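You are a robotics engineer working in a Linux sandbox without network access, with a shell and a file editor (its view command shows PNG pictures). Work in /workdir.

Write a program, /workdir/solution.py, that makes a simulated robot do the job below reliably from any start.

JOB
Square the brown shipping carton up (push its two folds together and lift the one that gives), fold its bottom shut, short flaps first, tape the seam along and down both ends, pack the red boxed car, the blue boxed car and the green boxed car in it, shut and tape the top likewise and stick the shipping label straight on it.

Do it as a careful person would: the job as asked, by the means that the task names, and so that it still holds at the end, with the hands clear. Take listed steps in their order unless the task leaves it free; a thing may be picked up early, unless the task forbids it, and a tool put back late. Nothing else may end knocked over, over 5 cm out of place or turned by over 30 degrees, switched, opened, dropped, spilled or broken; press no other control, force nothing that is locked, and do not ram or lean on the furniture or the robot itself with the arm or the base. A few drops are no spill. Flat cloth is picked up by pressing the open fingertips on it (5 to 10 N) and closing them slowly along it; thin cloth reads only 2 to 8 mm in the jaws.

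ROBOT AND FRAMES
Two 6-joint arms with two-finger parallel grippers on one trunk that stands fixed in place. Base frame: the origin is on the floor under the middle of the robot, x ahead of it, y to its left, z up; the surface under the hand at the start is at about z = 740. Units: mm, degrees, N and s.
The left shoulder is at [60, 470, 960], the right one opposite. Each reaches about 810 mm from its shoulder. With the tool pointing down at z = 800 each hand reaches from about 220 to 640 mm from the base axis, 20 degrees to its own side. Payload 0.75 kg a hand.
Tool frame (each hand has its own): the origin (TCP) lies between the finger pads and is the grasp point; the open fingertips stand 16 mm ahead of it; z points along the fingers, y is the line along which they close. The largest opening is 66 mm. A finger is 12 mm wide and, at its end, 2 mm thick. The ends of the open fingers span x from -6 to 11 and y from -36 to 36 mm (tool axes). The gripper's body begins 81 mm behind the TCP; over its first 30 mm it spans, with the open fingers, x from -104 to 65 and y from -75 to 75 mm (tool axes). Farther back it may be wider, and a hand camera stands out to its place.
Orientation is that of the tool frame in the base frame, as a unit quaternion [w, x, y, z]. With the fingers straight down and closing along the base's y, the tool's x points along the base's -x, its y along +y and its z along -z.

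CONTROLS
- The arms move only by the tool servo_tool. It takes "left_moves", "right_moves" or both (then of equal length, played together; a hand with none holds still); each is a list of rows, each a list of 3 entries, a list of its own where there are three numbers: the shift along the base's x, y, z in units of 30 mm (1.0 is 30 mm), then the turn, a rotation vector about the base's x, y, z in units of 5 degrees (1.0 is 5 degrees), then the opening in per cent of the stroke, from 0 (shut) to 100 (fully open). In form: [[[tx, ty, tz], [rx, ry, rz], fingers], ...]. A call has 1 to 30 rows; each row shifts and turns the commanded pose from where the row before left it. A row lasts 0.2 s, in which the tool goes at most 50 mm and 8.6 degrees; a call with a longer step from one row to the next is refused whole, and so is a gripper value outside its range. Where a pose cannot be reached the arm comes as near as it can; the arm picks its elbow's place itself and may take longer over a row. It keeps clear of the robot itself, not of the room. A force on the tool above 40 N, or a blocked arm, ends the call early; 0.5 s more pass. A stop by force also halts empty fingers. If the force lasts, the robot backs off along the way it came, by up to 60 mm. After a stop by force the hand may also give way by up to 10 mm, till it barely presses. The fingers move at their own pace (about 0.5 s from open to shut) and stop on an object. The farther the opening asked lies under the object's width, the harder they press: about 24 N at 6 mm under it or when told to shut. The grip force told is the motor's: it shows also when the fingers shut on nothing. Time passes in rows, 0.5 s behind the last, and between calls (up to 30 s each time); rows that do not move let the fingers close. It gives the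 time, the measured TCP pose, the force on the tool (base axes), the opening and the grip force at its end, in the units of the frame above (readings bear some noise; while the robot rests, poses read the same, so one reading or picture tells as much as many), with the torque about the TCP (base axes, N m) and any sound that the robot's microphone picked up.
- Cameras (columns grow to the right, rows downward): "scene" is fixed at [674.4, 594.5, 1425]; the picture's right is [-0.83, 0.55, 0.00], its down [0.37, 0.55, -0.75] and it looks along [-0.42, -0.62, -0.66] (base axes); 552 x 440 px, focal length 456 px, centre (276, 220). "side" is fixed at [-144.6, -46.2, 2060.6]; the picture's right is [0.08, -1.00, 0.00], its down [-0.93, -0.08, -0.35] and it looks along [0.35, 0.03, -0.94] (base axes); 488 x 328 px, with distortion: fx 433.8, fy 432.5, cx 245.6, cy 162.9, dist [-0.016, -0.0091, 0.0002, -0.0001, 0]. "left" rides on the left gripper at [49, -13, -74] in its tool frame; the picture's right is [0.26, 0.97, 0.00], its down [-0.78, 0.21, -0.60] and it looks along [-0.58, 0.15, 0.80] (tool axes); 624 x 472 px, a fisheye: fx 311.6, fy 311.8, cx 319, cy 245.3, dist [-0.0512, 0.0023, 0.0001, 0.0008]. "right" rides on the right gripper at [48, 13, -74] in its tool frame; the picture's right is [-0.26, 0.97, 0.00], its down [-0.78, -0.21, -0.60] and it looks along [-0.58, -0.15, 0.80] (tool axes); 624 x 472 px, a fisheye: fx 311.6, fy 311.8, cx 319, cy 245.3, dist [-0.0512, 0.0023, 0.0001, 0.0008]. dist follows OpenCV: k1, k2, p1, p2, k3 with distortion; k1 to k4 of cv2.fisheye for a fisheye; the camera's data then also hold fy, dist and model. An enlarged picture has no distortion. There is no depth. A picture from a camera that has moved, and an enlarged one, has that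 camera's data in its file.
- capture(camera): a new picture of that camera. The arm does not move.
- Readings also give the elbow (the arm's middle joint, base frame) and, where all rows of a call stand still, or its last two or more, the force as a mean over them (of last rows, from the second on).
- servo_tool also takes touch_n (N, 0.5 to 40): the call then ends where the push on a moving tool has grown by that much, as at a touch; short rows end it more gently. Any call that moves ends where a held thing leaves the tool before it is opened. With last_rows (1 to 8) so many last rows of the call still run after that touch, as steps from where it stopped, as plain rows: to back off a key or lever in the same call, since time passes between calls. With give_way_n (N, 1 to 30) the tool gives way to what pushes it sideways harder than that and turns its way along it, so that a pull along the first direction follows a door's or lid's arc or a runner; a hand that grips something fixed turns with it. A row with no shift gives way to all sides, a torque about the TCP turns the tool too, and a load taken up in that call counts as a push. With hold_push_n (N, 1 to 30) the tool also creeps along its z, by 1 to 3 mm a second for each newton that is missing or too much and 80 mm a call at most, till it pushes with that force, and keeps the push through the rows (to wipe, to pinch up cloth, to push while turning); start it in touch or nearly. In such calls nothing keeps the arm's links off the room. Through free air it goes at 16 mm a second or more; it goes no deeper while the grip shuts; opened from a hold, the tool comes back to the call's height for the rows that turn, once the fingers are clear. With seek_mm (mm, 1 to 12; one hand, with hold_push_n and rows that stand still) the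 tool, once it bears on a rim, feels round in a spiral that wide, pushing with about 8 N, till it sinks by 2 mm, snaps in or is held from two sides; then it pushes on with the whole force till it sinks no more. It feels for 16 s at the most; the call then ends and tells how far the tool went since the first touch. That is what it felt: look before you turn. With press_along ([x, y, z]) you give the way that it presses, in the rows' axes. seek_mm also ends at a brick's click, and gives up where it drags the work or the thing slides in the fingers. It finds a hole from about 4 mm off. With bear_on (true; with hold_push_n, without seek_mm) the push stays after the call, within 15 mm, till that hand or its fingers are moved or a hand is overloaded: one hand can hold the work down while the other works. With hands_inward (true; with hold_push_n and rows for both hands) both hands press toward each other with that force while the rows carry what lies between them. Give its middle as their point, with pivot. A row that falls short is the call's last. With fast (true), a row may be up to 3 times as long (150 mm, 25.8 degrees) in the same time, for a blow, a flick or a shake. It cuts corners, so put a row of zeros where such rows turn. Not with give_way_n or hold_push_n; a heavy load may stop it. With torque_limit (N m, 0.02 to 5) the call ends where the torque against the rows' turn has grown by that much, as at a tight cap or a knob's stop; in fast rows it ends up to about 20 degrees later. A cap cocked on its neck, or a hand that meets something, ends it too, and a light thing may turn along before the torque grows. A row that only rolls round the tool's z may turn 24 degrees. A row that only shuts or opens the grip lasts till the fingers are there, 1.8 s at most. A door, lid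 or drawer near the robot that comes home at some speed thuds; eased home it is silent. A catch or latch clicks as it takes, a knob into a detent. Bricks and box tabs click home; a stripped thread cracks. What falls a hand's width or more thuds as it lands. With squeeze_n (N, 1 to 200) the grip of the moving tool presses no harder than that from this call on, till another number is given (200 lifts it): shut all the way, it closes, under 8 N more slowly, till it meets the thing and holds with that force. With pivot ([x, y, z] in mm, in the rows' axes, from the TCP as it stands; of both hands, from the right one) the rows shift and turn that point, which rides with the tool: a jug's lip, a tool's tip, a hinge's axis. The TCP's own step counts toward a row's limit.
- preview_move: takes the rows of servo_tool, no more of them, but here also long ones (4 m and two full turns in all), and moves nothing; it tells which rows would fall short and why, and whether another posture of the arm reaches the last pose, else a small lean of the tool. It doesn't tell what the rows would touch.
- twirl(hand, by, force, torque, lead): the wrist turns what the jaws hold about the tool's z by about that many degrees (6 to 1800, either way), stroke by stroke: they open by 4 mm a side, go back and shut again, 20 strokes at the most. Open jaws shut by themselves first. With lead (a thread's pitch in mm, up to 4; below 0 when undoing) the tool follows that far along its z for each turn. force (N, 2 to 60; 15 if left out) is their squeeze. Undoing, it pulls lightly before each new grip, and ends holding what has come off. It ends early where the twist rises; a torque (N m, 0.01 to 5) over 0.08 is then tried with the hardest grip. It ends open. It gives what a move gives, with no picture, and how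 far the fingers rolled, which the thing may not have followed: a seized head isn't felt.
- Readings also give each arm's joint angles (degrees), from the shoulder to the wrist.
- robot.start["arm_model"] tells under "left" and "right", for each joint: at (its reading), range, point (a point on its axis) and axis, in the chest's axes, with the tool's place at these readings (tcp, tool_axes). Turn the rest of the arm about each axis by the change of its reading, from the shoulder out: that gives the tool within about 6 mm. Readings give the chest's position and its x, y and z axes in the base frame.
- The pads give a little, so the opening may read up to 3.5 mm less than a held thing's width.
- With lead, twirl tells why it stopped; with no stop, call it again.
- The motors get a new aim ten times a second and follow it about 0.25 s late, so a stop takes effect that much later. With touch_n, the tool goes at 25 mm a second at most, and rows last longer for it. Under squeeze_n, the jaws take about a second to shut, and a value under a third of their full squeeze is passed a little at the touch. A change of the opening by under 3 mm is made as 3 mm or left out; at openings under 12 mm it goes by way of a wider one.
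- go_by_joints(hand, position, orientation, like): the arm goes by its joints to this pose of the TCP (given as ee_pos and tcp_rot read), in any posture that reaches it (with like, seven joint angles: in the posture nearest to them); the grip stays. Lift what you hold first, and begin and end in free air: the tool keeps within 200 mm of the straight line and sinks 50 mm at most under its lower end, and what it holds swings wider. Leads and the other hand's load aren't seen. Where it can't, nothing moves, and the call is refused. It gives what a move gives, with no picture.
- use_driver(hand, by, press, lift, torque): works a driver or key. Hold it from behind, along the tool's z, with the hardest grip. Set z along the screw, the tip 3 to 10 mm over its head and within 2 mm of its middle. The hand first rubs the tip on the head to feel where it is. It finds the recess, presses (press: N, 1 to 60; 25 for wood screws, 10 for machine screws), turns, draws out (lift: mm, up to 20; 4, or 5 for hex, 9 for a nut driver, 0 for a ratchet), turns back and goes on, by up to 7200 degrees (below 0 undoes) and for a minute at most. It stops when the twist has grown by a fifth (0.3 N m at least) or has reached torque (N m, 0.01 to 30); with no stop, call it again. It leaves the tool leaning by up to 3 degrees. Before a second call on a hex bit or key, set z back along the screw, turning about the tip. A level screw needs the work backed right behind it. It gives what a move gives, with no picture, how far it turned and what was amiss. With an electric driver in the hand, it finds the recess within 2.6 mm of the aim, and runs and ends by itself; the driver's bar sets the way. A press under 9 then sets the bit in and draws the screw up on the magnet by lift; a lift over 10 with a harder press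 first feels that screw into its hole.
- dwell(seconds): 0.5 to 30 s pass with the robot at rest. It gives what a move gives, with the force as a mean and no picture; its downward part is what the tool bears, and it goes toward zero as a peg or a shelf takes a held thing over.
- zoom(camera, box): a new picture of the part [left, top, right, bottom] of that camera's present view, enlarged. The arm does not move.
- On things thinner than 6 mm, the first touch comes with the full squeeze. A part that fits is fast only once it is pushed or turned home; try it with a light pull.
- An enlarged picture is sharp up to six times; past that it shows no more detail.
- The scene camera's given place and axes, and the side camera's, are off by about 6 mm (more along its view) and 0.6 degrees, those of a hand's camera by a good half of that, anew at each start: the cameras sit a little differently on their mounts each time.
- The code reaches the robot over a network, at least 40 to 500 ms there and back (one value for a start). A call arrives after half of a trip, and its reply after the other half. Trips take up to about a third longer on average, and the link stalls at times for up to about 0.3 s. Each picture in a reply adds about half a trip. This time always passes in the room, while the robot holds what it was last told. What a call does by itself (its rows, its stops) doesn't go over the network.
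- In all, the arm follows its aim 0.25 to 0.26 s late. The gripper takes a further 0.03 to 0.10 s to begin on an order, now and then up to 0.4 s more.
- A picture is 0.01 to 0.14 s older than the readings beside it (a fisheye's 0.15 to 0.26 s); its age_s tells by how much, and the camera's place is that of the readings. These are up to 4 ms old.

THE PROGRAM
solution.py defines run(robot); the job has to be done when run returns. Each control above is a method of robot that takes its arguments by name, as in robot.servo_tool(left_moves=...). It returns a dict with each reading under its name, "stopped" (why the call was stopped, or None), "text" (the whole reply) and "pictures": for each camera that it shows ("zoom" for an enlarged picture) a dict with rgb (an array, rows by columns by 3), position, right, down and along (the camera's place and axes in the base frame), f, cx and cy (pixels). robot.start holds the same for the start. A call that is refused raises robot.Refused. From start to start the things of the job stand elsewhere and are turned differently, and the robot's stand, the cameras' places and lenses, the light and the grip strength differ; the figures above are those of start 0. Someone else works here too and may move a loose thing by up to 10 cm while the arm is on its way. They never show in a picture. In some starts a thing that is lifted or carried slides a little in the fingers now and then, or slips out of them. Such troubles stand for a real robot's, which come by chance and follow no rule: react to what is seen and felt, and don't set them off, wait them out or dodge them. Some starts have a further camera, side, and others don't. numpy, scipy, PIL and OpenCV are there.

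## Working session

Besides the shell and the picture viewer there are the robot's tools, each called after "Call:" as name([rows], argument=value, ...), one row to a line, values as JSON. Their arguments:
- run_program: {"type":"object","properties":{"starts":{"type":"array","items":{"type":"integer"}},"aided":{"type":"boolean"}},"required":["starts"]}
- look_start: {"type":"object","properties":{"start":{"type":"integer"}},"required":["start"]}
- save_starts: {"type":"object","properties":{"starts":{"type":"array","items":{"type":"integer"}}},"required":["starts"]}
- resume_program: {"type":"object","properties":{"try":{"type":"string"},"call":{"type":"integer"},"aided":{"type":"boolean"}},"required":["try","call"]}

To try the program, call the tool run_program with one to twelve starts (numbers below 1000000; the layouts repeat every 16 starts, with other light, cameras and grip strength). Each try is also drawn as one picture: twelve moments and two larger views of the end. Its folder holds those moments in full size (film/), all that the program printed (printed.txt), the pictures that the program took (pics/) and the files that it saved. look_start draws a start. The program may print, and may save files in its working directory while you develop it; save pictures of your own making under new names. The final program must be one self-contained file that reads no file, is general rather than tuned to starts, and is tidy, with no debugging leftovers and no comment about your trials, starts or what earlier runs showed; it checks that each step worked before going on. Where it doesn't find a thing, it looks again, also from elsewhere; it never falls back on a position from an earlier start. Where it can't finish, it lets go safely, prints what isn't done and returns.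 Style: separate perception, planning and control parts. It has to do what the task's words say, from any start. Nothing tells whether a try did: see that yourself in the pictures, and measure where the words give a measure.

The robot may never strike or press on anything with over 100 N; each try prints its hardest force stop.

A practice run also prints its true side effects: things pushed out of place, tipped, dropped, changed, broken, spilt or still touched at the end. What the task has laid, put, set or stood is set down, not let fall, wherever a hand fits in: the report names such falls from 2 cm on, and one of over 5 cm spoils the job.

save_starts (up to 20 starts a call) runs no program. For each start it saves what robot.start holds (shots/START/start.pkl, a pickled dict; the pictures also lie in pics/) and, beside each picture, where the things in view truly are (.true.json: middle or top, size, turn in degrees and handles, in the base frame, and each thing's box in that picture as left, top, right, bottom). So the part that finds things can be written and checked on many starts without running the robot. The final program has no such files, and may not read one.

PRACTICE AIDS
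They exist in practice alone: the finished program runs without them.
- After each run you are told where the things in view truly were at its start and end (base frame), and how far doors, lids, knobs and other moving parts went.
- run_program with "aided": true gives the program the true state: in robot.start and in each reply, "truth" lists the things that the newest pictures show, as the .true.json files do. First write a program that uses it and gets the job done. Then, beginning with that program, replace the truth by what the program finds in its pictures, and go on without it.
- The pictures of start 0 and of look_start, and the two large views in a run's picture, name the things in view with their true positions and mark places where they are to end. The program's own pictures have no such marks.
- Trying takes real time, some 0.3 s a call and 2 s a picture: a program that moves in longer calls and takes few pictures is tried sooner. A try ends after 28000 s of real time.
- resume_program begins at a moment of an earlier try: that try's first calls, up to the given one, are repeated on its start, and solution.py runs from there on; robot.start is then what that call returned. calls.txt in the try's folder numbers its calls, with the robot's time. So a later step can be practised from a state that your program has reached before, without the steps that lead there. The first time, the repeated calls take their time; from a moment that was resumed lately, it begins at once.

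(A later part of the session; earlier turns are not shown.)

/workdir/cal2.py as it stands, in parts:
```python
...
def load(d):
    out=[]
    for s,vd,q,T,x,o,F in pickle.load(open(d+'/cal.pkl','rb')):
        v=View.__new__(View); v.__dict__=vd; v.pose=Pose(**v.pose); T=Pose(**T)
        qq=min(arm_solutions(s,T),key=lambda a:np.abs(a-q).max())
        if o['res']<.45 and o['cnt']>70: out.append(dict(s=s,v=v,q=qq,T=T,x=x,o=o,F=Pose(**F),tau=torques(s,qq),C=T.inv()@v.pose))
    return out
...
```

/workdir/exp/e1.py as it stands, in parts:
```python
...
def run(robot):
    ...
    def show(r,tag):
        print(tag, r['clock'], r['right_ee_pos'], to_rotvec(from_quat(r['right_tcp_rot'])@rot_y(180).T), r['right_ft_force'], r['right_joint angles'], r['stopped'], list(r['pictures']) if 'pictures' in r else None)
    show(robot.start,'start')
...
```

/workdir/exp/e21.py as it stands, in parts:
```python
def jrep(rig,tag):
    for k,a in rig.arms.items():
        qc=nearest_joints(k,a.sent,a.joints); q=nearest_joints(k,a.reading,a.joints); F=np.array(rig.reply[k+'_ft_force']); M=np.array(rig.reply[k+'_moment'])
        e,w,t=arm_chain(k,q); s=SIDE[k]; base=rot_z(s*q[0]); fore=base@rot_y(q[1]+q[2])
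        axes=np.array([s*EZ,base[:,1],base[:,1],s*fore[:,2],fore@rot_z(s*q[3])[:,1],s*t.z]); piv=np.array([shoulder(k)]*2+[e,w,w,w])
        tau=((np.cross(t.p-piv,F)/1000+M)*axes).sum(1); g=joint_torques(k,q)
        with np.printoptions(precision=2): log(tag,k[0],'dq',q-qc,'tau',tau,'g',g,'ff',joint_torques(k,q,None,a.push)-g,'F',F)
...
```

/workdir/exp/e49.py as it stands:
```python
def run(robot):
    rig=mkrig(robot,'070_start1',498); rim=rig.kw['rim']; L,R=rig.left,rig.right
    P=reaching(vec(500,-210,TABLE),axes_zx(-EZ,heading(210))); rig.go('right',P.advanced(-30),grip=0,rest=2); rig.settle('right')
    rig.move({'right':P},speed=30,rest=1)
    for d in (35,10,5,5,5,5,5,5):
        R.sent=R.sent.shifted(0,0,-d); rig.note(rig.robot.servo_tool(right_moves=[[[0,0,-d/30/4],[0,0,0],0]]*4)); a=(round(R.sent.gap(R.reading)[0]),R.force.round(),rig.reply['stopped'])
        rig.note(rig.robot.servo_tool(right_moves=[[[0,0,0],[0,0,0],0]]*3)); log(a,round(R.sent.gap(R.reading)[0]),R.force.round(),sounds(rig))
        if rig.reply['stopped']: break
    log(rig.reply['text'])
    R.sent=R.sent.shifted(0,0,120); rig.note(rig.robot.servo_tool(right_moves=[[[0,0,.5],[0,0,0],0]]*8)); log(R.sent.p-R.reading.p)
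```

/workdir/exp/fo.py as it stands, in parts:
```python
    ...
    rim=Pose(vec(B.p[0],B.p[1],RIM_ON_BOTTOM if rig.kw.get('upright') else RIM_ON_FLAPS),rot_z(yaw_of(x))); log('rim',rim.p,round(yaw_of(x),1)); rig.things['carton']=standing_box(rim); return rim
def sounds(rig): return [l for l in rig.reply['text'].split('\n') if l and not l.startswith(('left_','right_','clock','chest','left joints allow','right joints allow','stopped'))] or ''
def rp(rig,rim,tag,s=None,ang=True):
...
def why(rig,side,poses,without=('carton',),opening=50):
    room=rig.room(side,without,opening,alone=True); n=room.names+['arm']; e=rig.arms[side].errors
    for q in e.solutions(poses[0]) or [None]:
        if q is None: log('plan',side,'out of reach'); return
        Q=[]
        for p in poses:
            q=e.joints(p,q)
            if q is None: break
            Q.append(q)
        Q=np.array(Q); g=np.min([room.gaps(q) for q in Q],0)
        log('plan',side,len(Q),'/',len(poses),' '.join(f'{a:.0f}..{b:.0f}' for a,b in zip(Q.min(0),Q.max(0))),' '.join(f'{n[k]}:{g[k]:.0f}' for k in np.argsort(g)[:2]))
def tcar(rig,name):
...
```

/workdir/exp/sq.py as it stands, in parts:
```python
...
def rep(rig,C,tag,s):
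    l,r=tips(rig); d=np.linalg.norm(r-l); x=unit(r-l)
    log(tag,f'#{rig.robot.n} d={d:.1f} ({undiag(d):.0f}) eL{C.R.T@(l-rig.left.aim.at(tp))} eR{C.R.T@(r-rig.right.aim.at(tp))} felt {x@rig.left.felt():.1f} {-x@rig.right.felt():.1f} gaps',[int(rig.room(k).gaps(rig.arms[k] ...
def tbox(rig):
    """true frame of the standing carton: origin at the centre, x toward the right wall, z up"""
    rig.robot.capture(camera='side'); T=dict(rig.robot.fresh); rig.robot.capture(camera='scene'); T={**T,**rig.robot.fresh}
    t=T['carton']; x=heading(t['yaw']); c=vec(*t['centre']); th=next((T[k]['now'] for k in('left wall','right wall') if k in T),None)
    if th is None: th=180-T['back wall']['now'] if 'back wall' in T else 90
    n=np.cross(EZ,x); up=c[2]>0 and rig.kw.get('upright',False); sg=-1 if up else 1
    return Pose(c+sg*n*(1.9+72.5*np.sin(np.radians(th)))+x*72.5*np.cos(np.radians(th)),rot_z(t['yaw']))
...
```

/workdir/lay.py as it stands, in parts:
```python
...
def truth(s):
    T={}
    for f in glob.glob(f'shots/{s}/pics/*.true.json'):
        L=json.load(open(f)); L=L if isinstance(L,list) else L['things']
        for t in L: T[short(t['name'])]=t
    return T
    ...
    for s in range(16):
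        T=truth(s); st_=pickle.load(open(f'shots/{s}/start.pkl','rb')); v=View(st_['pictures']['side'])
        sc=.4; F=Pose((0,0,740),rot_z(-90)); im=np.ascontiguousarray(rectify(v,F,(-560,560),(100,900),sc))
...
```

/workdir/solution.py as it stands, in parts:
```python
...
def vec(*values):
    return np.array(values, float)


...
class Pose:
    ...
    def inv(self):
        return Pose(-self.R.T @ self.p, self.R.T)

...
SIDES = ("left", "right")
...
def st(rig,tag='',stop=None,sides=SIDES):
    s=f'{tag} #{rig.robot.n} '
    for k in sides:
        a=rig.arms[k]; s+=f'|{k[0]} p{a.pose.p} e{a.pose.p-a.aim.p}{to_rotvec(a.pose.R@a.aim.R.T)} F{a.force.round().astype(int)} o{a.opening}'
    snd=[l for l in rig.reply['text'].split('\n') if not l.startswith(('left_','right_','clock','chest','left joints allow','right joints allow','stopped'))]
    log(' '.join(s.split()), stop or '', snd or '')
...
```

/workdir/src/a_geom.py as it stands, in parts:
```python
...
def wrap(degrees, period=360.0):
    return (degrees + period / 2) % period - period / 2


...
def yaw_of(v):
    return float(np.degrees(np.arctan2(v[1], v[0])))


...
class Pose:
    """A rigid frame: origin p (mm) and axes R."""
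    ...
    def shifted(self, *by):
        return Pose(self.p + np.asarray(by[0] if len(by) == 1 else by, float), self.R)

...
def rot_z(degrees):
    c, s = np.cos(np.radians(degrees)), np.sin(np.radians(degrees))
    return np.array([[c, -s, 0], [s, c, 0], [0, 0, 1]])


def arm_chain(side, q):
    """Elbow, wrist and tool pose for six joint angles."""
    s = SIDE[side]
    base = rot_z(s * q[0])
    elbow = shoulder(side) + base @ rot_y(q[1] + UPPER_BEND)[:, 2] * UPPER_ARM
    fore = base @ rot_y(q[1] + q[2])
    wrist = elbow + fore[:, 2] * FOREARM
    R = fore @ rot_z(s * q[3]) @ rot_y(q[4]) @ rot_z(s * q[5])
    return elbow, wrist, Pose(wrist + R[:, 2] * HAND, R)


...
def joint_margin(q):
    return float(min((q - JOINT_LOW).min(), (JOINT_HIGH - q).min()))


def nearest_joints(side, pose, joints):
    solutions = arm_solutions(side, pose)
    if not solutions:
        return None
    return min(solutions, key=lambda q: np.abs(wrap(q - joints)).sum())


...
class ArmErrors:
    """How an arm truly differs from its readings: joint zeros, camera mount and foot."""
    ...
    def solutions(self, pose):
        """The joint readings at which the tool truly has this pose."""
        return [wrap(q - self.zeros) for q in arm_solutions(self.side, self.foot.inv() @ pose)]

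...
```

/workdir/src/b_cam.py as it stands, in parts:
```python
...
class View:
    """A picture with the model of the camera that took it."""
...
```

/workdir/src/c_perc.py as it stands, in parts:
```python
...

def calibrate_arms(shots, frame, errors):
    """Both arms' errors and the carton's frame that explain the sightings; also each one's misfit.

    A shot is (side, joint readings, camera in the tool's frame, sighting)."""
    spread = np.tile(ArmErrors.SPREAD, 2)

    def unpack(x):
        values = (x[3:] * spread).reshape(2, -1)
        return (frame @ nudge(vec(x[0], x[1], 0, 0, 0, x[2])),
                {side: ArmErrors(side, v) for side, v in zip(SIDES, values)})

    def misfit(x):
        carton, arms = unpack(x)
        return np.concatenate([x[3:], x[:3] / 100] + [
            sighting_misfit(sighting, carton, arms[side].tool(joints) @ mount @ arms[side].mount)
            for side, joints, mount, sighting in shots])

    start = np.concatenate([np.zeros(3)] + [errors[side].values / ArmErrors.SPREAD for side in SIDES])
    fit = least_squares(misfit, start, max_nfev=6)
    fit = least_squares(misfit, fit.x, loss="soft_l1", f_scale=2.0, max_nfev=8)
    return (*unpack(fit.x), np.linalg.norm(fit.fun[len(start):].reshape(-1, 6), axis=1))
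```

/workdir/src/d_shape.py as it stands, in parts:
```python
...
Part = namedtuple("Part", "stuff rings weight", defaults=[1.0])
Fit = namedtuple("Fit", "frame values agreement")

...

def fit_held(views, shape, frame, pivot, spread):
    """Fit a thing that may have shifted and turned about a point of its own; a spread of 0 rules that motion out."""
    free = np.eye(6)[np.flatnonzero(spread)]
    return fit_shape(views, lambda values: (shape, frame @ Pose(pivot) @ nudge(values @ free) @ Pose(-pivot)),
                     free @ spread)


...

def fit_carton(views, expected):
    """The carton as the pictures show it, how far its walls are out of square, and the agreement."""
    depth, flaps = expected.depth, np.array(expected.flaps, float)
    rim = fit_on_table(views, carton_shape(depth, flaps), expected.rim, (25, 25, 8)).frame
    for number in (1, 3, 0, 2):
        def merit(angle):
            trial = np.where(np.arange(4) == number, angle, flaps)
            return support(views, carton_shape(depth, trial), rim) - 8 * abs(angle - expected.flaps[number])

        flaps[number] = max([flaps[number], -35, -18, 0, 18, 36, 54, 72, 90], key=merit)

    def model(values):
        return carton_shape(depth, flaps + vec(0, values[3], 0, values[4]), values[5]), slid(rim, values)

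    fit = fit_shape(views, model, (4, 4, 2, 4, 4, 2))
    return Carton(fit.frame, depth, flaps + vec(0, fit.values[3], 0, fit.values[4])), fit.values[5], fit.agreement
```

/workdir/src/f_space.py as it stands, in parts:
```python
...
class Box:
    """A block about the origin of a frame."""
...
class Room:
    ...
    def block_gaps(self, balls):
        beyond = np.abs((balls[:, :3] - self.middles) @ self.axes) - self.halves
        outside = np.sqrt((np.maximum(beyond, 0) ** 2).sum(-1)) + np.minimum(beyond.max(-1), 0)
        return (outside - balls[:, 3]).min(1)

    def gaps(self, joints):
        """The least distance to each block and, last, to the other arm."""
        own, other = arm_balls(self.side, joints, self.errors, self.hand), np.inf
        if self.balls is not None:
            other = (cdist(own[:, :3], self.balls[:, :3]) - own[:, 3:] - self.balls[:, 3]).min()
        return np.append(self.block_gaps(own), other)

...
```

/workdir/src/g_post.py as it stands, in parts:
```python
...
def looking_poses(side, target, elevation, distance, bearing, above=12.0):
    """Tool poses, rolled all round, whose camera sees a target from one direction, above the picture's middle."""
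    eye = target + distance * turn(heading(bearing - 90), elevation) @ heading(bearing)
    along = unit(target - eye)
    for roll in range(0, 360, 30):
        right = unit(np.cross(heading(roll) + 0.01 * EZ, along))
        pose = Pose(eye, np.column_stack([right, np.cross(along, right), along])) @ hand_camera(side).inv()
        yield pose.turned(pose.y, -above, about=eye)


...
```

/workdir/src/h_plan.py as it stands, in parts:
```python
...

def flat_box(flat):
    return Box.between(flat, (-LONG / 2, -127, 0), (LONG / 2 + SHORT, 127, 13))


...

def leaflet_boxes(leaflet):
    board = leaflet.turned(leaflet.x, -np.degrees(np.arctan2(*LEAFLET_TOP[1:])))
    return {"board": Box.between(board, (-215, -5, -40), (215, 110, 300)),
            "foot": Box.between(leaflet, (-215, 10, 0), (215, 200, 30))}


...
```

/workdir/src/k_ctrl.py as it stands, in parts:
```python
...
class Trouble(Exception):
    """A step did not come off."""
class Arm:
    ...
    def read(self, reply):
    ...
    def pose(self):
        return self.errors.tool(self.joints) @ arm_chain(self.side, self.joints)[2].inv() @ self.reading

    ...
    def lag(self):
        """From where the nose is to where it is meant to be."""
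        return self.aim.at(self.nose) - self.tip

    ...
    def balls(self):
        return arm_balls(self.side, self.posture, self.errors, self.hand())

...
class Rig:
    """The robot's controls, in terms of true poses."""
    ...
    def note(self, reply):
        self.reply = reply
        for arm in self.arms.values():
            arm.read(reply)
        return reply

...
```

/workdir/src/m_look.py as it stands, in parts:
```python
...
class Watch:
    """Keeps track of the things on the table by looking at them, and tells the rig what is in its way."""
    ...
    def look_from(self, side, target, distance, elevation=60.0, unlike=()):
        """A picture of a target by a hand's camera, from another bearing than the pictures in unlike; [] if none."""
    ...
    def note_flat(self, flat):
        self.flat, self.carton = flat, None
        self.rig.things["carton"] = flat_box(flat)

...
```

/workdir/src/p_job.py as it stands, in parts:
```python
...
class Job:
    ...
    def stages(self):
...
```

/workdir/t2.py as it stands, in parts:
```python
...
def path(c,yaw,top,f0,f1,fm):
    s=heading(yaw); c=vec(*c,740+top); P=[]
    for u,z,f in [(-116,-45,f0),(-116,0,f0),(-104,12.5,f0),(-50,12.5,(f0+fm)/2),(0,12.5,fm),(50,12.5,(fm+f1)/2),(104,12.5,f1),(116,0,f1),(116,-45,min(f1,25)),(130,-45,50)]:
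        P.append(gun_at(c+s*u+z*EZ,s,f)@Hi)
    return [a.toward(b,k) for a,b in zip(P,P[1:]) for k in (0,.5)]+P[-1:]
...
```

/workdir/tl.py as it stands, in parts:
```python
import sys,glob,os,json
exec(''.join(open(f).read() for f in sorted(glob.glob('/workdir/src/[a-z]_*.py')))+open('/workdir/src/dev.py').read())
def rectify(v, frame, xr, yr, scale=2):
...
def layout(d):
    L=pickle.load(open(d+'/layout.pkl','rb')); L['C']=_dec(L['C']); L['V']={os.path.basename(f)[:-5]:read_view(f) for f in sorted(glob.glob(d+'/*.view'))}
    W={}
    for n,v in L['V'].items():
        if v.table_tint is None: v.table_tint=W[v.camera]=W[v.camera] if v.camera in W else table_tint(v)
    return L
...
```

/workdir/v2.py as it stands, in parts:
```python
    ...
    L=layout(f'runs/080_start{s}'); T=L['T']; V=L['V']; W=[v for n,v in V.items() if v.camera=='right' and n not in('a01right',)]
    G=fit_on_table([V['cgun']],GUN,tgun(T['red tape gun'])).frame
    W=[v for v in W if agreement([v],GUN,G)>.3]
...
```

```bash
    def best_pinch(self, carton, goal):
        return choose(FLAP_PINCHES, lambda pinch: self.rig.ease(sliding_steps(carton, goal, *pinch), {"right": 45}))

    def station_carton(self, places, ease):
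        """Slide the carton to the place where the next work is easiest, unless it stands well already."""
        rig, watch = self.rig, self.watch
        watch.carton = facing(watch.carton, places[0][0].x)

        def merit(rim):
            carton = watch.carton
            on_the_way = [carton._replace(rim=carton.rim.toward(rim, share)) for share in (0.35, 0.7, 1)]
            value = min(self.clearance(*on_the_way), ease(rim))
            return value if rim is carton.rim or value < -20 else min(value, self.best_pinch(carton, rim)[1])

        def slide():
            steps = self.at_carton(
                lambda carton: sliding_steps(carton, goal, *self.best_pinch(carton, goal)[0]), {"right": 45})
            rig.make_way("right", rig.right.errors.joints(steps[-1].hands["right"], rig.right.posture))
            rig.perform(steps[1:2])
            if rig.grip("right", 0) < 0.5:
                raise Trouble("the flap is not between the fingers")
            watch.expect(watch.carton._replace(rim=goal))
            rig.perform(steps[2:-1])
            rig.settle("right", within=3)
            rig.grip("right", 40)
            rig.perform(steps[-1:])

        here = [(watch.carton.rim, -8)] * within(watch.carton.rim, places[0][0], 70, 16)
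        goal, _ = choose(places + here, merit)
        if goal is None:
            raise Trouble("there is no room for it")
        if goal is not watch.carton.rim:
            rig.park("left")
            self.achieve(slide, lambda carton: within(carton.rim, goal, 22, 7), "the carton does not slide")

    def fold_short_flaps(self):
        rig, watch = self.rig, self.watch

        def fold():
            rig.perform(self.at_carton(
                lambda carton: short_flap_steps(carton.rim, min(0, *carton.flaps[::2]))[0], BOTH_HANDS))
            rig.dwell(10)
            rig.perform(short_flap_steps(watch.carton.rim)[1])
            watch.expect(with_flaps(watch.carton, False, 79))

        self.station_carton(stations((410, 385, 435), (10, -25, 40), (-102, -90, -114), watch.carton.depth),
                            lambda rim: rig.ease(short_flap_steps(rim)[0], BOTH_HANDS))
        self.achieve(fold, lambda carton: min(carton.flaps[::2]) > 60, "a short flap stays up")

    def fold_long_flaps(self):
        rig, watch = self.rig, self.watch

        def ease(rim):
            with_gun = np.concatenate([hand_balls("right", 22), placed(HANGING_GUN, GUN_BALLS)])
            stroke = track(gun_steps(rim, HANGING_GUN, WHOLE_STROKE), "right")
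            return min(rig.ease(sum(long_flap_steps(rim, -20)[:2], []), LONG_FLAP_HANDS),
                       rig.best_posture("right", stroke, ("carton", "gun"), with_gun)[1])

        def fold():
            rig.perform(self.at_carton(
                lambda carton: sum(long_flap_steps(carton.rim, min(0, *carton.flaps[1::2]))[:2], []), LONG_FLAP_HANDS)[:7])
            rim = watch.carton.rim
            for _ in range(9):
                rig.dwell(6)
                if (rig.right.lag() - rig.left.lag()) @ rim.y < -3:
                    break
            _, shut, away = long_flap_steps(rim)
            rig.perform(shut, lag=20)
            rig.dwell(8)
            rig.perform(away)
            watch.expect(with_flaps(watch.carton, True, 53))

        self.station_carton(stations((390, 370, 410), (-25, -55, 5), (-28, -38, -18), watch.carton.depth), ease)
        self.achieve(fold, lambda carton: min(carton.flaps[1::2]) > 35, "a long flap stays up")

    # ------------------------------------------------------------ taping

    def tape(self):
        def lay():
            if not len(self.rig.right.burden):
                self.attempt(self.take_gun)
            self.run_tape()

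        self.gun_home = None
        self.achieve(lay, lambda carton: min(carton.flaps[1::2]) > 80, "the tape does not hold")
        self.put_gun_back()

    def hold_gun(self, held):
        self.held = held
        self.rig.right.hold(placed(held, GUN_BALLS), (0.25, held.at(10, 10, 25)), held.at(ROLLER))

    def take_gun(self):
        rig = self.rig
        steps = self.reach_for("gun", [((GUN_GRIP.advanced(-70), GUN_GRIP), 0)], 45)
        self.gun_home = self.gun_home or self.watch.places["gun"]
        if not 17 < rig.grip("right", 0) < 27:
            raise Trouble("the gun's handle is not between the fingers")
        self.hold_gun(HANGING_GUN)
        rig.right.nose = TIP_MIDDLE
        self.watch.forget("gun")
        rig.perform(steps[2:])
        self.hold_gun(HANGING_GUN)

    def put_gun_back(self):
        rig = self.rig
        pose = self.gun_home @ self.held.inv()
        rig.begin(one_hand("right", [pose.shifted(0, 0, 70), pose]), {"right": 0}, ("table",), pace=0.7)
        rig.perform(one_hand("right", [pose], -3 * EZ, 30))
        rig.right.hold()
        rig.move(grips={"right": 45}, pushes={"right": np.zeros(3)}, rest=2)
        rig.perform(one_hand("right", [pose.advanced(-70)], speed=100))
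        self.watch.note("gun", self.gun_home)

    def run_tape(self):
        """Lay one strip: up the near end, along the seam and down the far end, the left hand holding the flaps."""
        rig, watch = self.rig, self.watch
        self.at_carton(lambda carton: one_hand("left", [over_both_flaps(carton.rim, h) for h in (65, 3)]), {"left": 54})
        rim = watch.carton.rim
        rig.perform(one_hand("left", [over_both_flaps(rim, 3)], -19 * EZ, 30))
        resting, _ = watch.carton, watch.expect(with_flaps(watch.carton, True, 90))

        def roll(strokes, left=None):
            rig.perform(gun_steps(rim, self.held, strokes, left))

        rig.begin(gun_steps(rim, self.held, WHOLE_STROKE), {"right": 0}, pace=0.7)
        held = watch.in_hand("right", GUN, self.held, PINCH, (3, 0, 4, 0, 6, 2), [rig.look(side) for side in SIDES])
        self.hold_gun(held or self.held)
        roll(BEFORE_WALL[:1])
        rig.settle("right")
        roll(BEFORE_WALL[1:])
        roll(UP_WALL[:-1], 2 * rim.x - 22 * EZ)
        roll(UP_WALL[-1:], -19 * EZ)
        swung = np.degrees((rim.local(rig.right.tip)[0] - ON_WALL) / np.linalg.norm((ROLLER - PINCH)[:2]))
        self.hold_gun(self.held @ Pose(PINCH, rot_z(-swung)) @ Pose(-PINCH))
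        roll(ONTO_TOP)

        rig.perform(one_hand("left", [rig.left.aim.advanced(-60)], np.zeros(3), 120))
        rig.begin(one_hand("left", [behind_the_gun(rim, 60).shifted(50 * rim.y), behind_the_gun(rim, 3)]), {"left": 0})
        roll(ALONG_TOP)
        rig.perform(one_hand("left", [behind_the_gun(rim, 30)], speed=100))
        rig.settle("left")
        rig.perform(one_hand("left", [behind_the_gun(rim, 3)], -16 * EZ, 30))
        roll(TO_THE_EDGE, -19 * EZ)
        roll(DOWN_WALL, -2 * rim.x - 22 * EZ)
        roll(TEAR_OFF, -19 * EZ)
        rig.perform(one_hand("left", [rig.left.aim.advanced(-60)], np.zeros(3), 120))
        rig.go("right", rig.best_posture("right", [(self.gun_home @ self.held.inv()).shifted(0, 0, 130)])[0], pace=0.7)

    # ------------------------------------------------------------ turning over

    def turn_over(self):
        rig, watch = self.rig, self.watch
        rim = watch.carton.rim
        body = set_on_table(Pose(rim.p, rim.R @ rot_y(180)))
        watch.expect(open_carton(body))
        watch.former = None

        def merit(way):
            (lying, *first), (upright, *second) = turning_over(body, *way)
            return min(self.clearance(open_carton(lying), open_carton(upright)),
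                       rig.ease(quarter_turn(body, lying, *first), BOTH_HANDS),
                       rig.ease(quarter_turn(lying, upright, *second), BOTH_HANDS))

        def roll(goal, *press):
            steps = self.at_carton(lambda carton: quarter_turn(carton.rim @ BODY_TO_RIM.inv(), goal, *press), BOTH_HANDS)
            watch.expect(open_carton(goal))
            rig.perform(steps)

        def spread():
            rig.perform(self.at_carton(lambda carton: spreading_steps(carton.rim), BOTH_HANDS, BACK_EDGE))
            watch.expect(with_flaps(watch.carton, True, -20))

        way, _ = choose([((station, sense), cost) for sense in (1, -1)
                         for station, cost in stations((385, 365, 405), (-15, -45, 15), (-8, -20, 6), 0)], merit)
        if way is None:
            raise Trouble("there is no room for it")
        for goal, *press in turning_over(body, *way):
            self.achieve(partial(roll, goal, *press), lambda carton: carton.rim.z @ goal.z > 0.9, "it does not roll")
        watch.carton = facing(watch.carton, EX)
        self.achieve(spread, lambda carton: max(carton.flaps[1::2]) < -8, "its flaps do not spread")
        rig.park("right")

    # ------------------------------------------------------------ packing

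    def pack(self, name):
        self.attempt(partial(self.pack_car, name), 5)

    def pack_car(self, name):
        rig, watch, arm = self.rig, self.watch, self.rig.left
        number = list(CARS).index(name)
        _, down, up = self.reach_for(name, car_grips(), STROKE)
        width = rig.grip("left", 34)
        if not 38 < width < 55:
            raise Trouble(f"the {name} is not between the fingers")
        size = CAR if width > 46 else CAR[[0, 2, 1]]
        place = watch.places[name]
        car = Pose(vec(*place.p[:2], TABLE + size[2] / 2), axes_zx(EZ, down.hands["left"].x))
        held = down.hands["left"].inv() @ car
        arm.hold(Box(held, size).balls(), (0.06, held.p))
        watch.forget(name)

        def slipped():
            seen = watch.in_hand("left", car_shape(CARS[name], size), held, held.local(vec(0, 0, 6)),
                                 (4, 0, 3, 0, 12, 0), [rig.look("left")])
            return seen is None or not within(seen, held, 12, 8)

        rig.perform([up])
        if not slipped():
            steps = self.at_carton(lambda carton: packing_steps(carton.rim, size, number, held), {"left": arm.grip})
            rig.perform(steps[1:2])
            rig.settle("left")
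            if not slipped():
                rig.perform(steps[2:], lag=20)
                arm.hold()
                rig.grip("left", STROKE if number < 2 else width + 7)
                rig.perform(one_hand("left", [arm.aim.advanced(-25), steps[0].hands["left"]], speed=90))
                return
            rig.perform(steps[:1])
            rig.begin(one_hand("left", [up.hands["left"].shifted(0, 0, 30), down.hands["left"]]), {"left": arm.grip},
                      ("table",))
        rig.perform([down._replace(speed=30)])
        arm.hold()
        rig.grip("left", STROKE)
        watch.note(name, place)
        raise Trouble(f"the {name} slips in the fingers")

    # ------------------------------------------------------------ the label

    def stick_label(self):
        rig, watch = self.rig, self.watch
        feeder = watch.find("feeder")

        def merit(way):
            across, slant, camera = way
            laying = laying_steps(label_seat(watch.carton.rim, across), label_hand(0, slant, camera).inv())
            return min(rig.ease(laying, {"right": 14}), choose(label_grips(slant, camera), lambda grip: rig.ease(
                taking_steps("right", feeder, grip), {"right": 22}, ("feeder", "table")))[1])

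        way, _ = choose([((across, slant, camera), abs(slant) / 5) for across in (-31, 31)
                         for slant in range(-40, 41, 10) for camera in (1, -1)], merit)
        if way is None:
            raise Trouble("it is out of reach")
        across, slant, camera = way
        lift = self.attempt(partial(self.reach_for, "feeder", label_grips(slant, camera), 22))[2]
        rig.grip("right", 0)
        rig.perform([lift._replace(speed=40)])
        held = label_hand(0, slant, camera).inv()
        rig.right.hold(placed(held, LABEL_BALLS))

        rig.begin(laying_steps(label_seat(watch.carton.rim, across), held), {"right": 0}, pace=0.6)
        rim = watch.carton.rim
        seat = label_seat(rim, across)
        views = watch.look_from("left", seat.at(0, 0, 40), 230, 65)
        hanging = held @ Pose(LABEL_PINCH, turn(EX, -LABEL_DROOP)) @ Pose(-LABEL_PINCH)
        seen = watch.in_hand("right", LABEL, hanging, LABEL_PINCH, (3, 3, 0, 6, 0, 3), views)
        laying = laying_steps(seat, held)
        rig.perform(laying[1:])

        def press(along):
            rig.perform(one_hand("left", [on_label(rim, seat, along, 20), on_label(rim, seat, along, 0)], speed=50)
                        + one_hand("left", [on_label(rim, seat, along, 0)], -8 * EZ))

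        def lift_left(along):
            rig.perform(one_hand("left", [on_label(rim, seat, along, 20)], np.zeros(3)))

        rig.right.hold()
        rig.begin(one_hand("left", [on_label(rim, seat, 39, 50), on_label(rim, seat, -49, 0)]), {"left": 40})
        press(39)
        rig.grip("right", 14)
        away = laying[-1].hands["right"].shifted(-43 * seat.y)
        rig.perform(one_hand("right", [away], speed=25) + one_hand("right", [away.shifted(0, 0, 50)]))
        rig.park("right")
        lift_left(39)
        for along in (3, -28, -49):
            press(along)
            lift_left(along)
        rig.perform(one_hand("left", [on_label(rim, seat, -49, 60)]))
        views = watch.look_from("left", seat.p, 240, 70)
        fit = fit_on_table(views, LABEL, seat)
        rig.park("left")


def run(robot):
    job = Job(robot)
    stages = job.stages()
    for number, (name, stage) in enumerate(stages):
        try:
            stage()
        except (Trouble, robot.Refused) as trouble:
            print(f"Gave up {name}: {trouble}. Not done: " + "; ".join(name for name, _ in stages[number:]))
            return
    print("The carton is packed, taped and labelled.")
E
sed -i 's/^from collections import namedtuple$/from collections import namedtuple\nfrom functools import partial/' src/a_geom.py
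python3 - <<'E'
import json,glob
for f in glob.glob('/workdir/shots/1/pics/*side*.true.json'):
    L=json.load(open(f)); L=L if isinstance(L,list) else L['things']
    for t in L: print({k:v for k,v in t.items() if k!='box'})
E
```

```text
{'name': 'brown shipping carton', 'centre': [495.0, 66.0, 742.0], 'size': [200.0, 106.0, 4.0], 'yaw': -103.0, 'tilt': 0, 'foot_top_z': [740.0, 743.0]}
{'name': 'red boxed car', 'centre': [405.0, 366.0, 761.0], 'size': [122.0, 52.0, 43.0], 'yaw': -53.0, 'tilt': 0, 'foot_top_z': [740.0, 783.0]}
{'name': 'brown shipping carton inside', 'top': [449.0, 76.0, 816.0], 'size': [188.0, 133.0], 'yaw': -103.0}
{'name': 'blue boxed car', 'centre': [659.0, 246.0, 761.0], 'size': [122.0, 52.0, 43.0], 'yaw': -18.0, 'tilt': 0, 'foot_top_z': [740.0, 783.0]}
{'name': 'green boxed car', 'centre': [543.0, 375.0, 761.0], 'size': [122.0, 52.0, 43.0], 'yaw': -80.0, 'tilt': 0, 'foot_top_z': [740.0, 783.0]}
{'name': 'shipping label', 'centre': [643.0, -376.0, 815.0], 'size': [76.0, 114.0, 0.0], 'yaw': -59.0, 'tilt': 0, 'foot_top_z': [814.0, 816.0]}
{'name': 'brown shipping carton left bottom flap', 'centre': [417.0, 112.0, 748.0], 'handles': [[384.0, 95.0, 749.0]], 'moves': 'turns', 'axis': [-0.22, -0.97, 0.03], 'pivot': [453.0, 104.0, 748.0], 'now': 0.0, 'shut_open': [90.0, 0.0]}
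{'name': 'brown shipping carton back bottom flap', 'centre': [375.0, -56.0, 751.0], 'handles': [[340.0, -81.0, 751.0]], 'moves': 'turns', 'axis': [-0.22, -0.98, 0.0], 'pivot': [411.0, -64.0, 751.0], 'now': 0.0, 'shut_open': [90.0, 0.0]}
{'name': 'brown shipping carton front bottom flap', 'centre': [407.0, 86.0, 742.0], 'handles': [[386.0, 124.0, 742.0]], 'moves': 'turns', 'axis': [0.22, 0.98, 0.0], 'pivot': [443.0, 78.0, 742.0], 'now': 0.0, 'shut_open': [90.0, 0.0]}
{'name': 'brown shipping carton left wall', 'centre': [501.0, 93.0, 748.0], 'moves': 'turns', 'axis': [-0.98, 0.22, 0.0], 'pivot': [485.0, 22.0, 749.0], 'now': 2.0, 'shut_open': [90.0, 0.0]}
{'name': 'brown shipping carton back wall', 'centre': [463.0, -75.0, 751.0], 'moves': 'turns', 'axis': [-0.98, 0.22, 0.0], 'pivot': [441.0, -173.0, 749.0], 'now': 178.0, 'shut_open': [90.0, 0.0]}
{'name': 'brown shipping carton left top flap', 'centre': [585.0, 74.0, 748.0], 'handles': [[613.0, 68.0, 748.0]], 'moves': 'turns', 'axis': [0.22, 0.97, -0.03], 'pivot': [549.0, 82.0, 748.0], 'now': 0.0, 'shut_open': [90.0, 0.0]}
{'name': 'brown shipping carton front top flap', 'centre': [583.0, 46.0, 742.0], 'handles': [[611.0, 40.0, 742.0]], 'moves': 'turns', 'axis': [-0.22, -0.98, 0.0], 'pivot': [547.0, 54.0, 742.0], 'now': 0.0, 'shut_open': [90.0, 0.0]}
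{'name': 'brown shipping carton back top flap', 'centre': [551.0, -95.0, 751.0], 'handles': [[579.0, -101.0, 751.0]], 'moves': 'turns', 'axis': [0.22, 0.98, 0.0], 'pivot': [515.0, -87.0, 751.0], 'now': 0.0, 'shut_open': [90.0, 0.0]}
```

```bash
cd /workdir && cp src/dev.py old/dev1.py && cat > src/dev.py <<'E'

# ---------------------------------------------------------------- dev helpers
import pickle, time, sys, os, traceback
from PIL import Image
np.set_printoptions(precision=1, suppress=True, linewidth=220)
_log=None
def log(*a):
    global _log
    if _log is None: _log=open('log.txt','w')
    print(*a,file=_log,flush=True)
def short(n): return n.replace('brown shipping ','').replace('carton ','')
def iv(v): return '('+','.join(str(int(round(x))) for x in v)+')'
class Spy:
    def __init__(s,robot): s._r=robot; s.start=robot.start; s.Refused=robot.Refused; s.n=0; s.truth={}; s.fresh={}; s.clock=0; s.take(robot.start)
    def take(s,r):
        if 'truth' in r and r.get('pictures'): s.fresh={short(t['name']):t for t in r['truth']}; s.truth.update(s.fresh)
        s.clock=r.get('clock',s.clock)
    def __getattr__(s,k):
        f=getattr(s._r,k)
        def g(**kw):
            r=f(**kw); s.n+=1; s.take(r)
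            snd=[l for l in r['text'].split('\n') if l and not l.startswith(('left_','right_','clock','chest','left joints allow','right joints allow','stopped'))] if k!='capture' else []
            if r.get('stopped') or snd: log('    !',s.n,k,r.get('stopped') or '',str(snd)[:200])
            return r
        return g
def _enc(v):
    if isinstance(v,Pose): return ('POSE',v.p,v.R)
    if isinstance(v,Box): return ('BOX',v.frame.p,v.frame.R,v.half*2)
    if isinstance(v,ArmErrors): return ('ERR',v.side,v.values)
    if isinstance(v,Carton): return ('CARTON',_enc(v.rim),v.depth,v.flaps)
    if isinstance(v,dict): return {k:_enc(x) for k,x in v.items()}
    if isinstance(v,list): return [_enc(x) for x in v]
    return v
def _dec(v):
    if isinstance(v,tuple) and v and isinstance(v[0],str):
        if v[0]=='POSE': return Pose(*v[1:])
        if v[0]=='BOX': return Box(Pose(*v[1:3]),v[3])
        if v[0]=='ERR': return ArmErrors(*v[1:])
        if v[0]=='CARTON': return Carton(_dec(v[1]),*v[2:])
    if isinstance(v,dict): return {k:_dec(x) for k,x in v.items()}
    if isinstance(v,list): return [_dec(x) for x in v]
    return v
def dump_view(v,name,**extra):
    d=_enc({k:x for k,x in v.__dict__.items() if k in('pose','f','c','fisheye','dist','size','camera','joints','mount','table_tint')}); d['png']=cv2.imencode('.png',v.rgb)[1]; d['hid']=np.packbits(v.hidden); d['extra']=_enc(extra)
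    pickle.dump(d,open(name+'.view','wb'))
def read_view(path):
    d=pickle.load(open(path,'rb')); v=View.__new__(View); v.rgb=cv2.imdecode(d.pop('png'),1); h=d.pop('hid'); v.hidden=np.unpackbits(h)[:v.rgb.shape[0]*v.rgb.shape[1]].reshape(v.rgb.shape[:2])>0
    v.tint=v.table_tint=None; v.ballots={}; v.__dict__.update(_dec(d)); v.name=os.path.basename(path)[:-5]; return v
def tpose(t): return Pose(t['centre'],rot_z(t['yaw']))
def tgun(t):
    c,h=vec(*t['centre']),vec(*t['handles'][0]); R=rot_z(t['yaw']); return Pose((c+h)/2-R@vec(-47,8.5,29),R)
def tight(rig,side,pose,without=()):
    room=rig.room(side,without); out=[]
    for q in rig.arms[side].errors.solutions(pose):
        g=room.gaps(q); n=room.names+['arm']; out.append(f"{iv(q)} m{joint_margin(q):.0f} "+' '.join(f'{n[k]}:{g[k]:.0f}' for k in np.argsort(g)[:3]))
    log('tight',side,' | '.join(out))
def wrapf(owner,name,after=None,before=None):
    f=owner[name] if isinstance(owner,dict) else getattr(owner,name)
    def g(*a,**k):
        c=before and before(*a,**k); r=f(*a,**k); after and after(r,*a,**k); return r
    owner.__setitem__(name,g) if isinstance(owner,dict) else setattr(owner,name,g)
J=None; DRY=False
def instrument():
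    G=globals()
    def init(s,*a):
        Exception.__init__(s,*a); st=traceback.extract_stack()[:-1]; log('  TROUBLE',J.rig.robot.n,*a,'@',' '.join(f'{f.name}:{f.lineno}' for f in st[-6:] if f.name not in('g','dev_run')))
    Trouble.__init__=init
    def looked(v,rig,cam):
        v.name=f'v{rig.robot.n:04d}{cam}'; w=J.watch
        dump_view(v,v.name,truth=rig.robot.fresh,carton=w.carton,flat=w.flat,places=w.places,arms={s:a.pose for s,a in rig.arms.items()},held=J.held)
    DRY or wrapf(Rig,'look',looked)
    perform=Rig.perform
    def perf(rig,steps,lag=30.):
        out=[]
        try:
            for s in steps:
                try: perform(rig,[s],lag)
                finally: out.append('/'.join(iv(rig.arms[k].lag()) for k in s.hands))
        finally: DRY or log('   do',sys._getframe(1).f_code.co_name,sys._getframe(1).f_lineno,f'#{rig.robot.n}',' '.join(out))
    Rig.perform=perf
    wrapf(Rig,'grip',lambda r,rig,side,o: log('   grip',side,o,r))
    wrapf(G,'choose',lambda r,*a,**k: sys._getframe(2).f_code.co_name in('merit','best_pinch','<lambda>') or log('  chose',sys._getframe(2).f_code.co_name,desc(r[0]),'%.0f'%r[1]))
    if DRY: return
    nm=lambda views:','.join(getattr(v,'name','?')[1:6] for v in views[:5])
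    def shadow(stuff,frame):
        T=J.rig.robot.fresh; k={'red':'red boxed car','blue':'blue boxed car','green':'green boxed car','tape':'red tape gun','dark':'shipping label','paper':'shipping label'}.get(stuff)
        if k not in T or 'centre' not in T[k]: return ''
        t=J.gauge@(tgun(T[k]) if stuff=='tape' else tpose(T[k])); return f"err{iv(frame.p-t.p)} {wrap(yaw_of(frame.x)-yaw_of(t.x),180):.0f} tilt{T[k].get('tilt')}"
    def fitted(r,views,shape,frame,*a):
        who=sys._getframe(2).f_code.co_name
        if who!='fit_carton': log('  fit',who,shape[0].stuff,nm(views),desc(r.frame),'d',np.round(r.values,1),'a%.2f'%r.agreement,shadow(shape[0].stuff,r.frame))
    wrapf(G,'fit_on_table',fitted); wrapf(G,'fit_held',fitted)
    def cfit(r,views,e):
        T=J.rig.robot.truth; s=' '.join(''.join(w[0] for w in k.split())+'=%g'%t['now'] for k,t in sorted(T.items()) if 'now' in t and abs(t['now'])>0.9 and k not in ('back wall','right wall'))
        if 'inside' in T: t=J.gauge@Pose(T['inside']['top'],rot_z(T['inside']['yaw'])); s+=f" err{iv((r[0].rim.p-t.p)[:2])} {wrap(yaw_of(r[0].rim.x)-yaw_of(t.x),180):.0f}"
        log('  carton',nm(views),desc(r[0].rim),'d',iv(r[0].rim.p-e.rim.p),iv(r[0].flaps),'skew%.0f a%.2f'%r[1:],'|',s)
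    wrapf(G,'fit_carton',cfit)
    wrapf(G,'calibrate_arms',lambda r,shots,*a: len(shots)>7 and log('  calib',len(shots),iv(r[2]),desc(r[0])))
    wrapf(G,'spot',lambda r,views,shape,*a: log('  spot',shape[0].stuff,desc(r)))
def desc(o):
    if isinstance(o,Pose): return f'{iv(o.p)}{yaw_of(o.x):.0f}'
    if isinstance(o,(tuple,list)): return '['+' '.join(map(desc,o))+']'
    return str(o)
def state(job):
    w=job.watch; r=job.rig
    return _enc(dict(arms={k:a.__dict__ for k,a in r.arms.items()},things=r.things,tints=r.table_tints,truth=r.robot.truth,watch={k:v for k,v in w.__dict__.items() if k not in('rig','views')},job={k:v for k,v in job.__dict__.items() if k not in('rig','watch')}))
def dev_run(robot,first=0,last=99,ck=None,after=None):
    global J
    robot=Spy(robot); instrument()
    if ck:
        n,d=pickle.load(open(f'/workdir/runs/{ck}/stage{first}.pkl','rb')); d=_dec(d); robot.start=dict(robot.start,pictures={}); robot.n=n
    job=J=Job(robot); job.gauge=Pose()
    if ck:
        for s,a in d['arms'].items(): job.rig.arms[s].__dict__.update(a)
        job.rig.things=d['things']; job.rig.table_tints=d['tints']; robot.truth={**d['truth'],**robot.truth}; job.watch.__dict__.update(d['watch']); job.__dict__.update(d['job']); job.rig.note(robot.start)
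    for k,(name,stage) in list(enumerate(job.stages()))[first:last+1]:
        log('STAGE',k,name,'call',robot.n,'clock',robot.clock,'cpu %.0f'%time.process_time())
        try: stage()
        except (Trouble,robot.Refused) as e: log('GAVE UP',repr(e)); return job
        if k==0 and 'carton' in robot.truth and not DRY:
            c=robot.truth['carton']; job.gauge=job.watch.flat@Pose(c['centre'][:2]+[740],rot_z(c['yaw'])).inv(); log('  gauge',iv(job.watch.flat.p-c['centre']),'%.1f'%yaw_of(job.gauge.x))
        job.rig.dwell(0.5); pickle.dump((robot.n,state(job)),open(f'stage{k+1}.pkl','wb'))
    log('END call',robot.n,'clock',robot.clock,'cpu %.0f'%time.process_time()); after and after(job)
    return job
E
cat > dry.py <<'E'
"""kinematic dry run of the job in stored layouts: python3 dry.py 0 1 2 [-v]"""
import sys,os,glob,pickle,time,traceback,json,numpy as np
SRC=''.join(open(f).read() for f in sorted(glob.glob('/workdir/src/[a-z]_*.py')))+open('/workdir/src/dev.py').read()
os.makedirs('/tmp/dry',exist_ok=True); open('/tmp/dry/s.py','w').write(SRC); os.chdir('/tmp/dry')
LAY=pickle.load(open('/workdir/layouts.pkl','rb')); V='-v' in sys.argv
def one(s):
    G={}; exec(compile(SRC,'/tmp/dry/s.py','exec'),G); globals().update({k:G[k] for k in('Pose','rot_z','vec','iv','Watch','Rig','SIDES')}); G['DRY']=True; out=[]
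    G['log']=lambda *a: out.append(' '.join(map(str,a)))
    L={k:Pose(v[:3],rot_z(v[3])) for k,v in LAY[s%16].items()}
    if s>=16:
        rng=np.random.default_rng(s)
        for k in L:
            if k!='leaflet' and rng.random()<.35:
                for _ in range(50):
                    P=L[k].shifted(G['heading'](rng.uniform(0,360))*rng.uniform(30,100)); bx=lambda n,f:[G['flat_box'](f)] if n=='flat' else list((G['leaflet_boxes'] if n=='leaflet' else G['THINGS'][n].boxes)(f).values())
                    room=G['Room']('left',None,None,{f'{n}{i}':b for n in L if n!=k for i,b in enumerate(bx(n,L[n]))}); B=np.concatenate([b.balls() for b in bx(k,P)])
                    if room.block_gaps(B).min()>15 and B[:,0].min()>190 and abs(B[:,1]).max()<520: out.append(f'  moved {k} {iv(P.p)}'); L[k]=P; break
    class Mock:
        class Refused(Exception): pass
        def __init__(m): m.t=0; m.q={k:G['rest_joints'](k) for k in SIDES}; m.o={k:66 for k in SIDES}; m.warn={}; m.start=m.reply(); m.start['pictures']={}
        def reply(m):
            r={'stopped':None,'text':'','clock':round(m.t)}
            for k,q in m.q.items():
                T=G['arm_chain'](k,q)[2]; r.update({k+'_ee_pos':T.p,k+'_tcp_rot':G['to_quat'](T.R),k+'_joint angles':np.insert(q,2,0),k+'_ft_force':[0,0,0],k+'_opening':m.o[k]})
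            return r
        def servo_tool(m,**kw):
            m.t+=.8+.2*len(kw.get('left_moves',kw.get('right_moves'))); rig=G['J'].rig; fr=[f.name for f in traceback.extract_stack()]
            for k,a in rig.arms.items():
                if k+'_moves' not in kw: continue
                q=m.q[k]=a.posture; m.o[k]=max(a.grip,50 if 'pack_car' in fr and k=='left' else 22 if k=='right' and('take_gun' in fr or a.load) else 2)
                room=rig.room(k,('carton','table')); g=room.gaps(q); nm=(room.names+['arm'])[g.argmin()]
                who=[f for f in fr if f in dir(G['Job']) or f in('fold','roll','slide')][-1]
                if g.min()<3 and not('reach_for' in fr or 'take_gun' in fr or 'stick_label' in fr and 'feeder' in nm or 'pack_car' in fr and 'grip' in fr) and (k,nm,who) not in m.warn: m.warn[k,nm,who]=1; out.append(f'  WARN {who} {k} {nm} {g.min():.0f}')
            return m.reply()
        def dwell(m,seconds): m.t+=seconds; return m.reply()
        def go_by_joints(m,hand,like,**k):
            m.t+=3; m.q[hand]=np.delete(like,2)
            if len(G['J'].rig.arms[hand].burden): out.append(f'  WARN swing while holding {hand}')
            return m.reply()
    def survey(w):
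        w.note_flat(L['flat']); w.note('leaflet',L['leaflet'],G['leaflet_boxes'])
        for n in G['THINGS']: w.note(n,L[n])
    def find(w,n):
        if not w.look_from(G['THINGS'][n].side,L[n].p,G['THINGS'][n].distance,62): out.append('  WARN no view of '+n)
        w.note(n,L[n]); return L[n]
    Watch.survey=survey; Watch.find=find; Watch.flat_stayed=Watch.stayed=Watch.carton_stayed=lambda *a:True; Watch.in_hand=lambda w,s,sh,held,*a:held
    Rig.look=lambda rig,c:type('V',(),dict(pose=rig.arms[c].pose@G['hand_camera'](c)))
    G['fit_carton']=lambda views,e:(e,0,1 if len(views)>1 else 0); G['fit_on_table']=lambda v,s,f,*a:G['Fit'](f,0,1)
    G['agreement']=lambda *a:1
    m=Mock(); t0=time.time()
    try: G['dev_run'](m)
    except Exception: out.append(''.join(traceback.format_exc().splitlines(True)[-9:]))
    if V: print('\n'.join(out))
    else: print(s,f'{m.t:.0f}s cpu{time.time()-t0:.0f}',' '.join(l.split()[-1] for l in out if l.startswith('  chose')),*['\n   '+l.strip() for l in out if not l.startswith(('  chose','STAGE','   grip','END'))],flush=True)
for a in sys.argv[1:]:
    if a[0]!='-':
        for s in (range(*map(int,a.split(':'))) if ':' in a else [int(a)]): one(s)
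E
python3 - <<'E'
from tl import *
import lay
LAY={}
for s in range(16):
    T=lay.truth(s)
    for d in glob.glob(f'runs/080_start{16+s}'): T={**pickle.load(open(d+'/layout.pkl','rb'))['T'],**T}
    L={}; f=lambda P:[*P.p,yaw_of(P.x)]
    t=T.get('carton'); L['flat']=f(Pose(t['centre'][:2]+[740],rot_z(t['yaw']))) if t else f(Pose(T['inside']['top'][:2]+[740],rot_z(T['inside']['yaw']))@Pose((0,47,0)))
    for c in('red','blue','green'): L[c+' car']=f(tpose(T[c+' boxed car']))
    L['feeder']=f(tpose(T['shipping label']))
    L['gun']=f(tgun(T['red tape gun'])) if 'red tape gun' in T else [350,-330,740,-72]
    L['leaflet']=f(Pose(T['leaflet']['centre'][:2]+[740],rot_z(T['leaflet']['yaw']))@Pose((0,-90,0))) if 'leaflet' in T else [760,0,740,-90]
    LAY[s]=L; print(s,'red tape gun' in T,'leaflet' in T,end='; ')
pickle.dump(LAY,open('layouts.pkl','wb'))
E
python3 dry.py 1 -v
```

```text
0 True True; 1 True True; 2 True True; 3 True True; 4 True True; 5 True True; 6 True True; 7 True True; 8 True False; 9 True False; 10 False False; 11 False False; 12 True True; 13 False False; 14 True True; 15 True False; STAGE 0 finding the things call 0 clock 0 cpu 1
STAGE 1 squaring the carton up call 1 clock 0 cpu 1
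  chose open_flat_carton 14 3
  chose open_flat_carton (415,10,920)-105 22
STAGE 2 folding the bottom's short flaps call 31 clock 63 cpu 5
  chose station_carton (415,10,920)-105 22
STAGE 3 folding the bottom's long flaps call 49 clock 103 cpu 7
  chose station_carton (370,-55,920)-28 21
   grip right 0 2.0
   grip right 40 40.0
STAGE 4 taping the bottom call 91 clock 237 cpu 14
  chose reach_for [(-88,0,82)0 (-47,0,25)0] 8
   grip right 0 22.0
  WARN put_gun_back right right end -6
STAGE 5 turning the carton over call 136 clock 361 cpu 17
  chose turn_over [(385,-15,740)-8 1] -5
  TROUBLE 139 the right arm finds no way @ turn_over:2146 achieve:1859 roll:2133 at_carton:1890 begin:1547 go:1567
  TROUBLE 144 the right arm finds no way @ turn_over:2146 achieve:1863 see_carton:1802 look_from:1675 go:1567
GAVE UP Trouble('the right arm finds no way')
```

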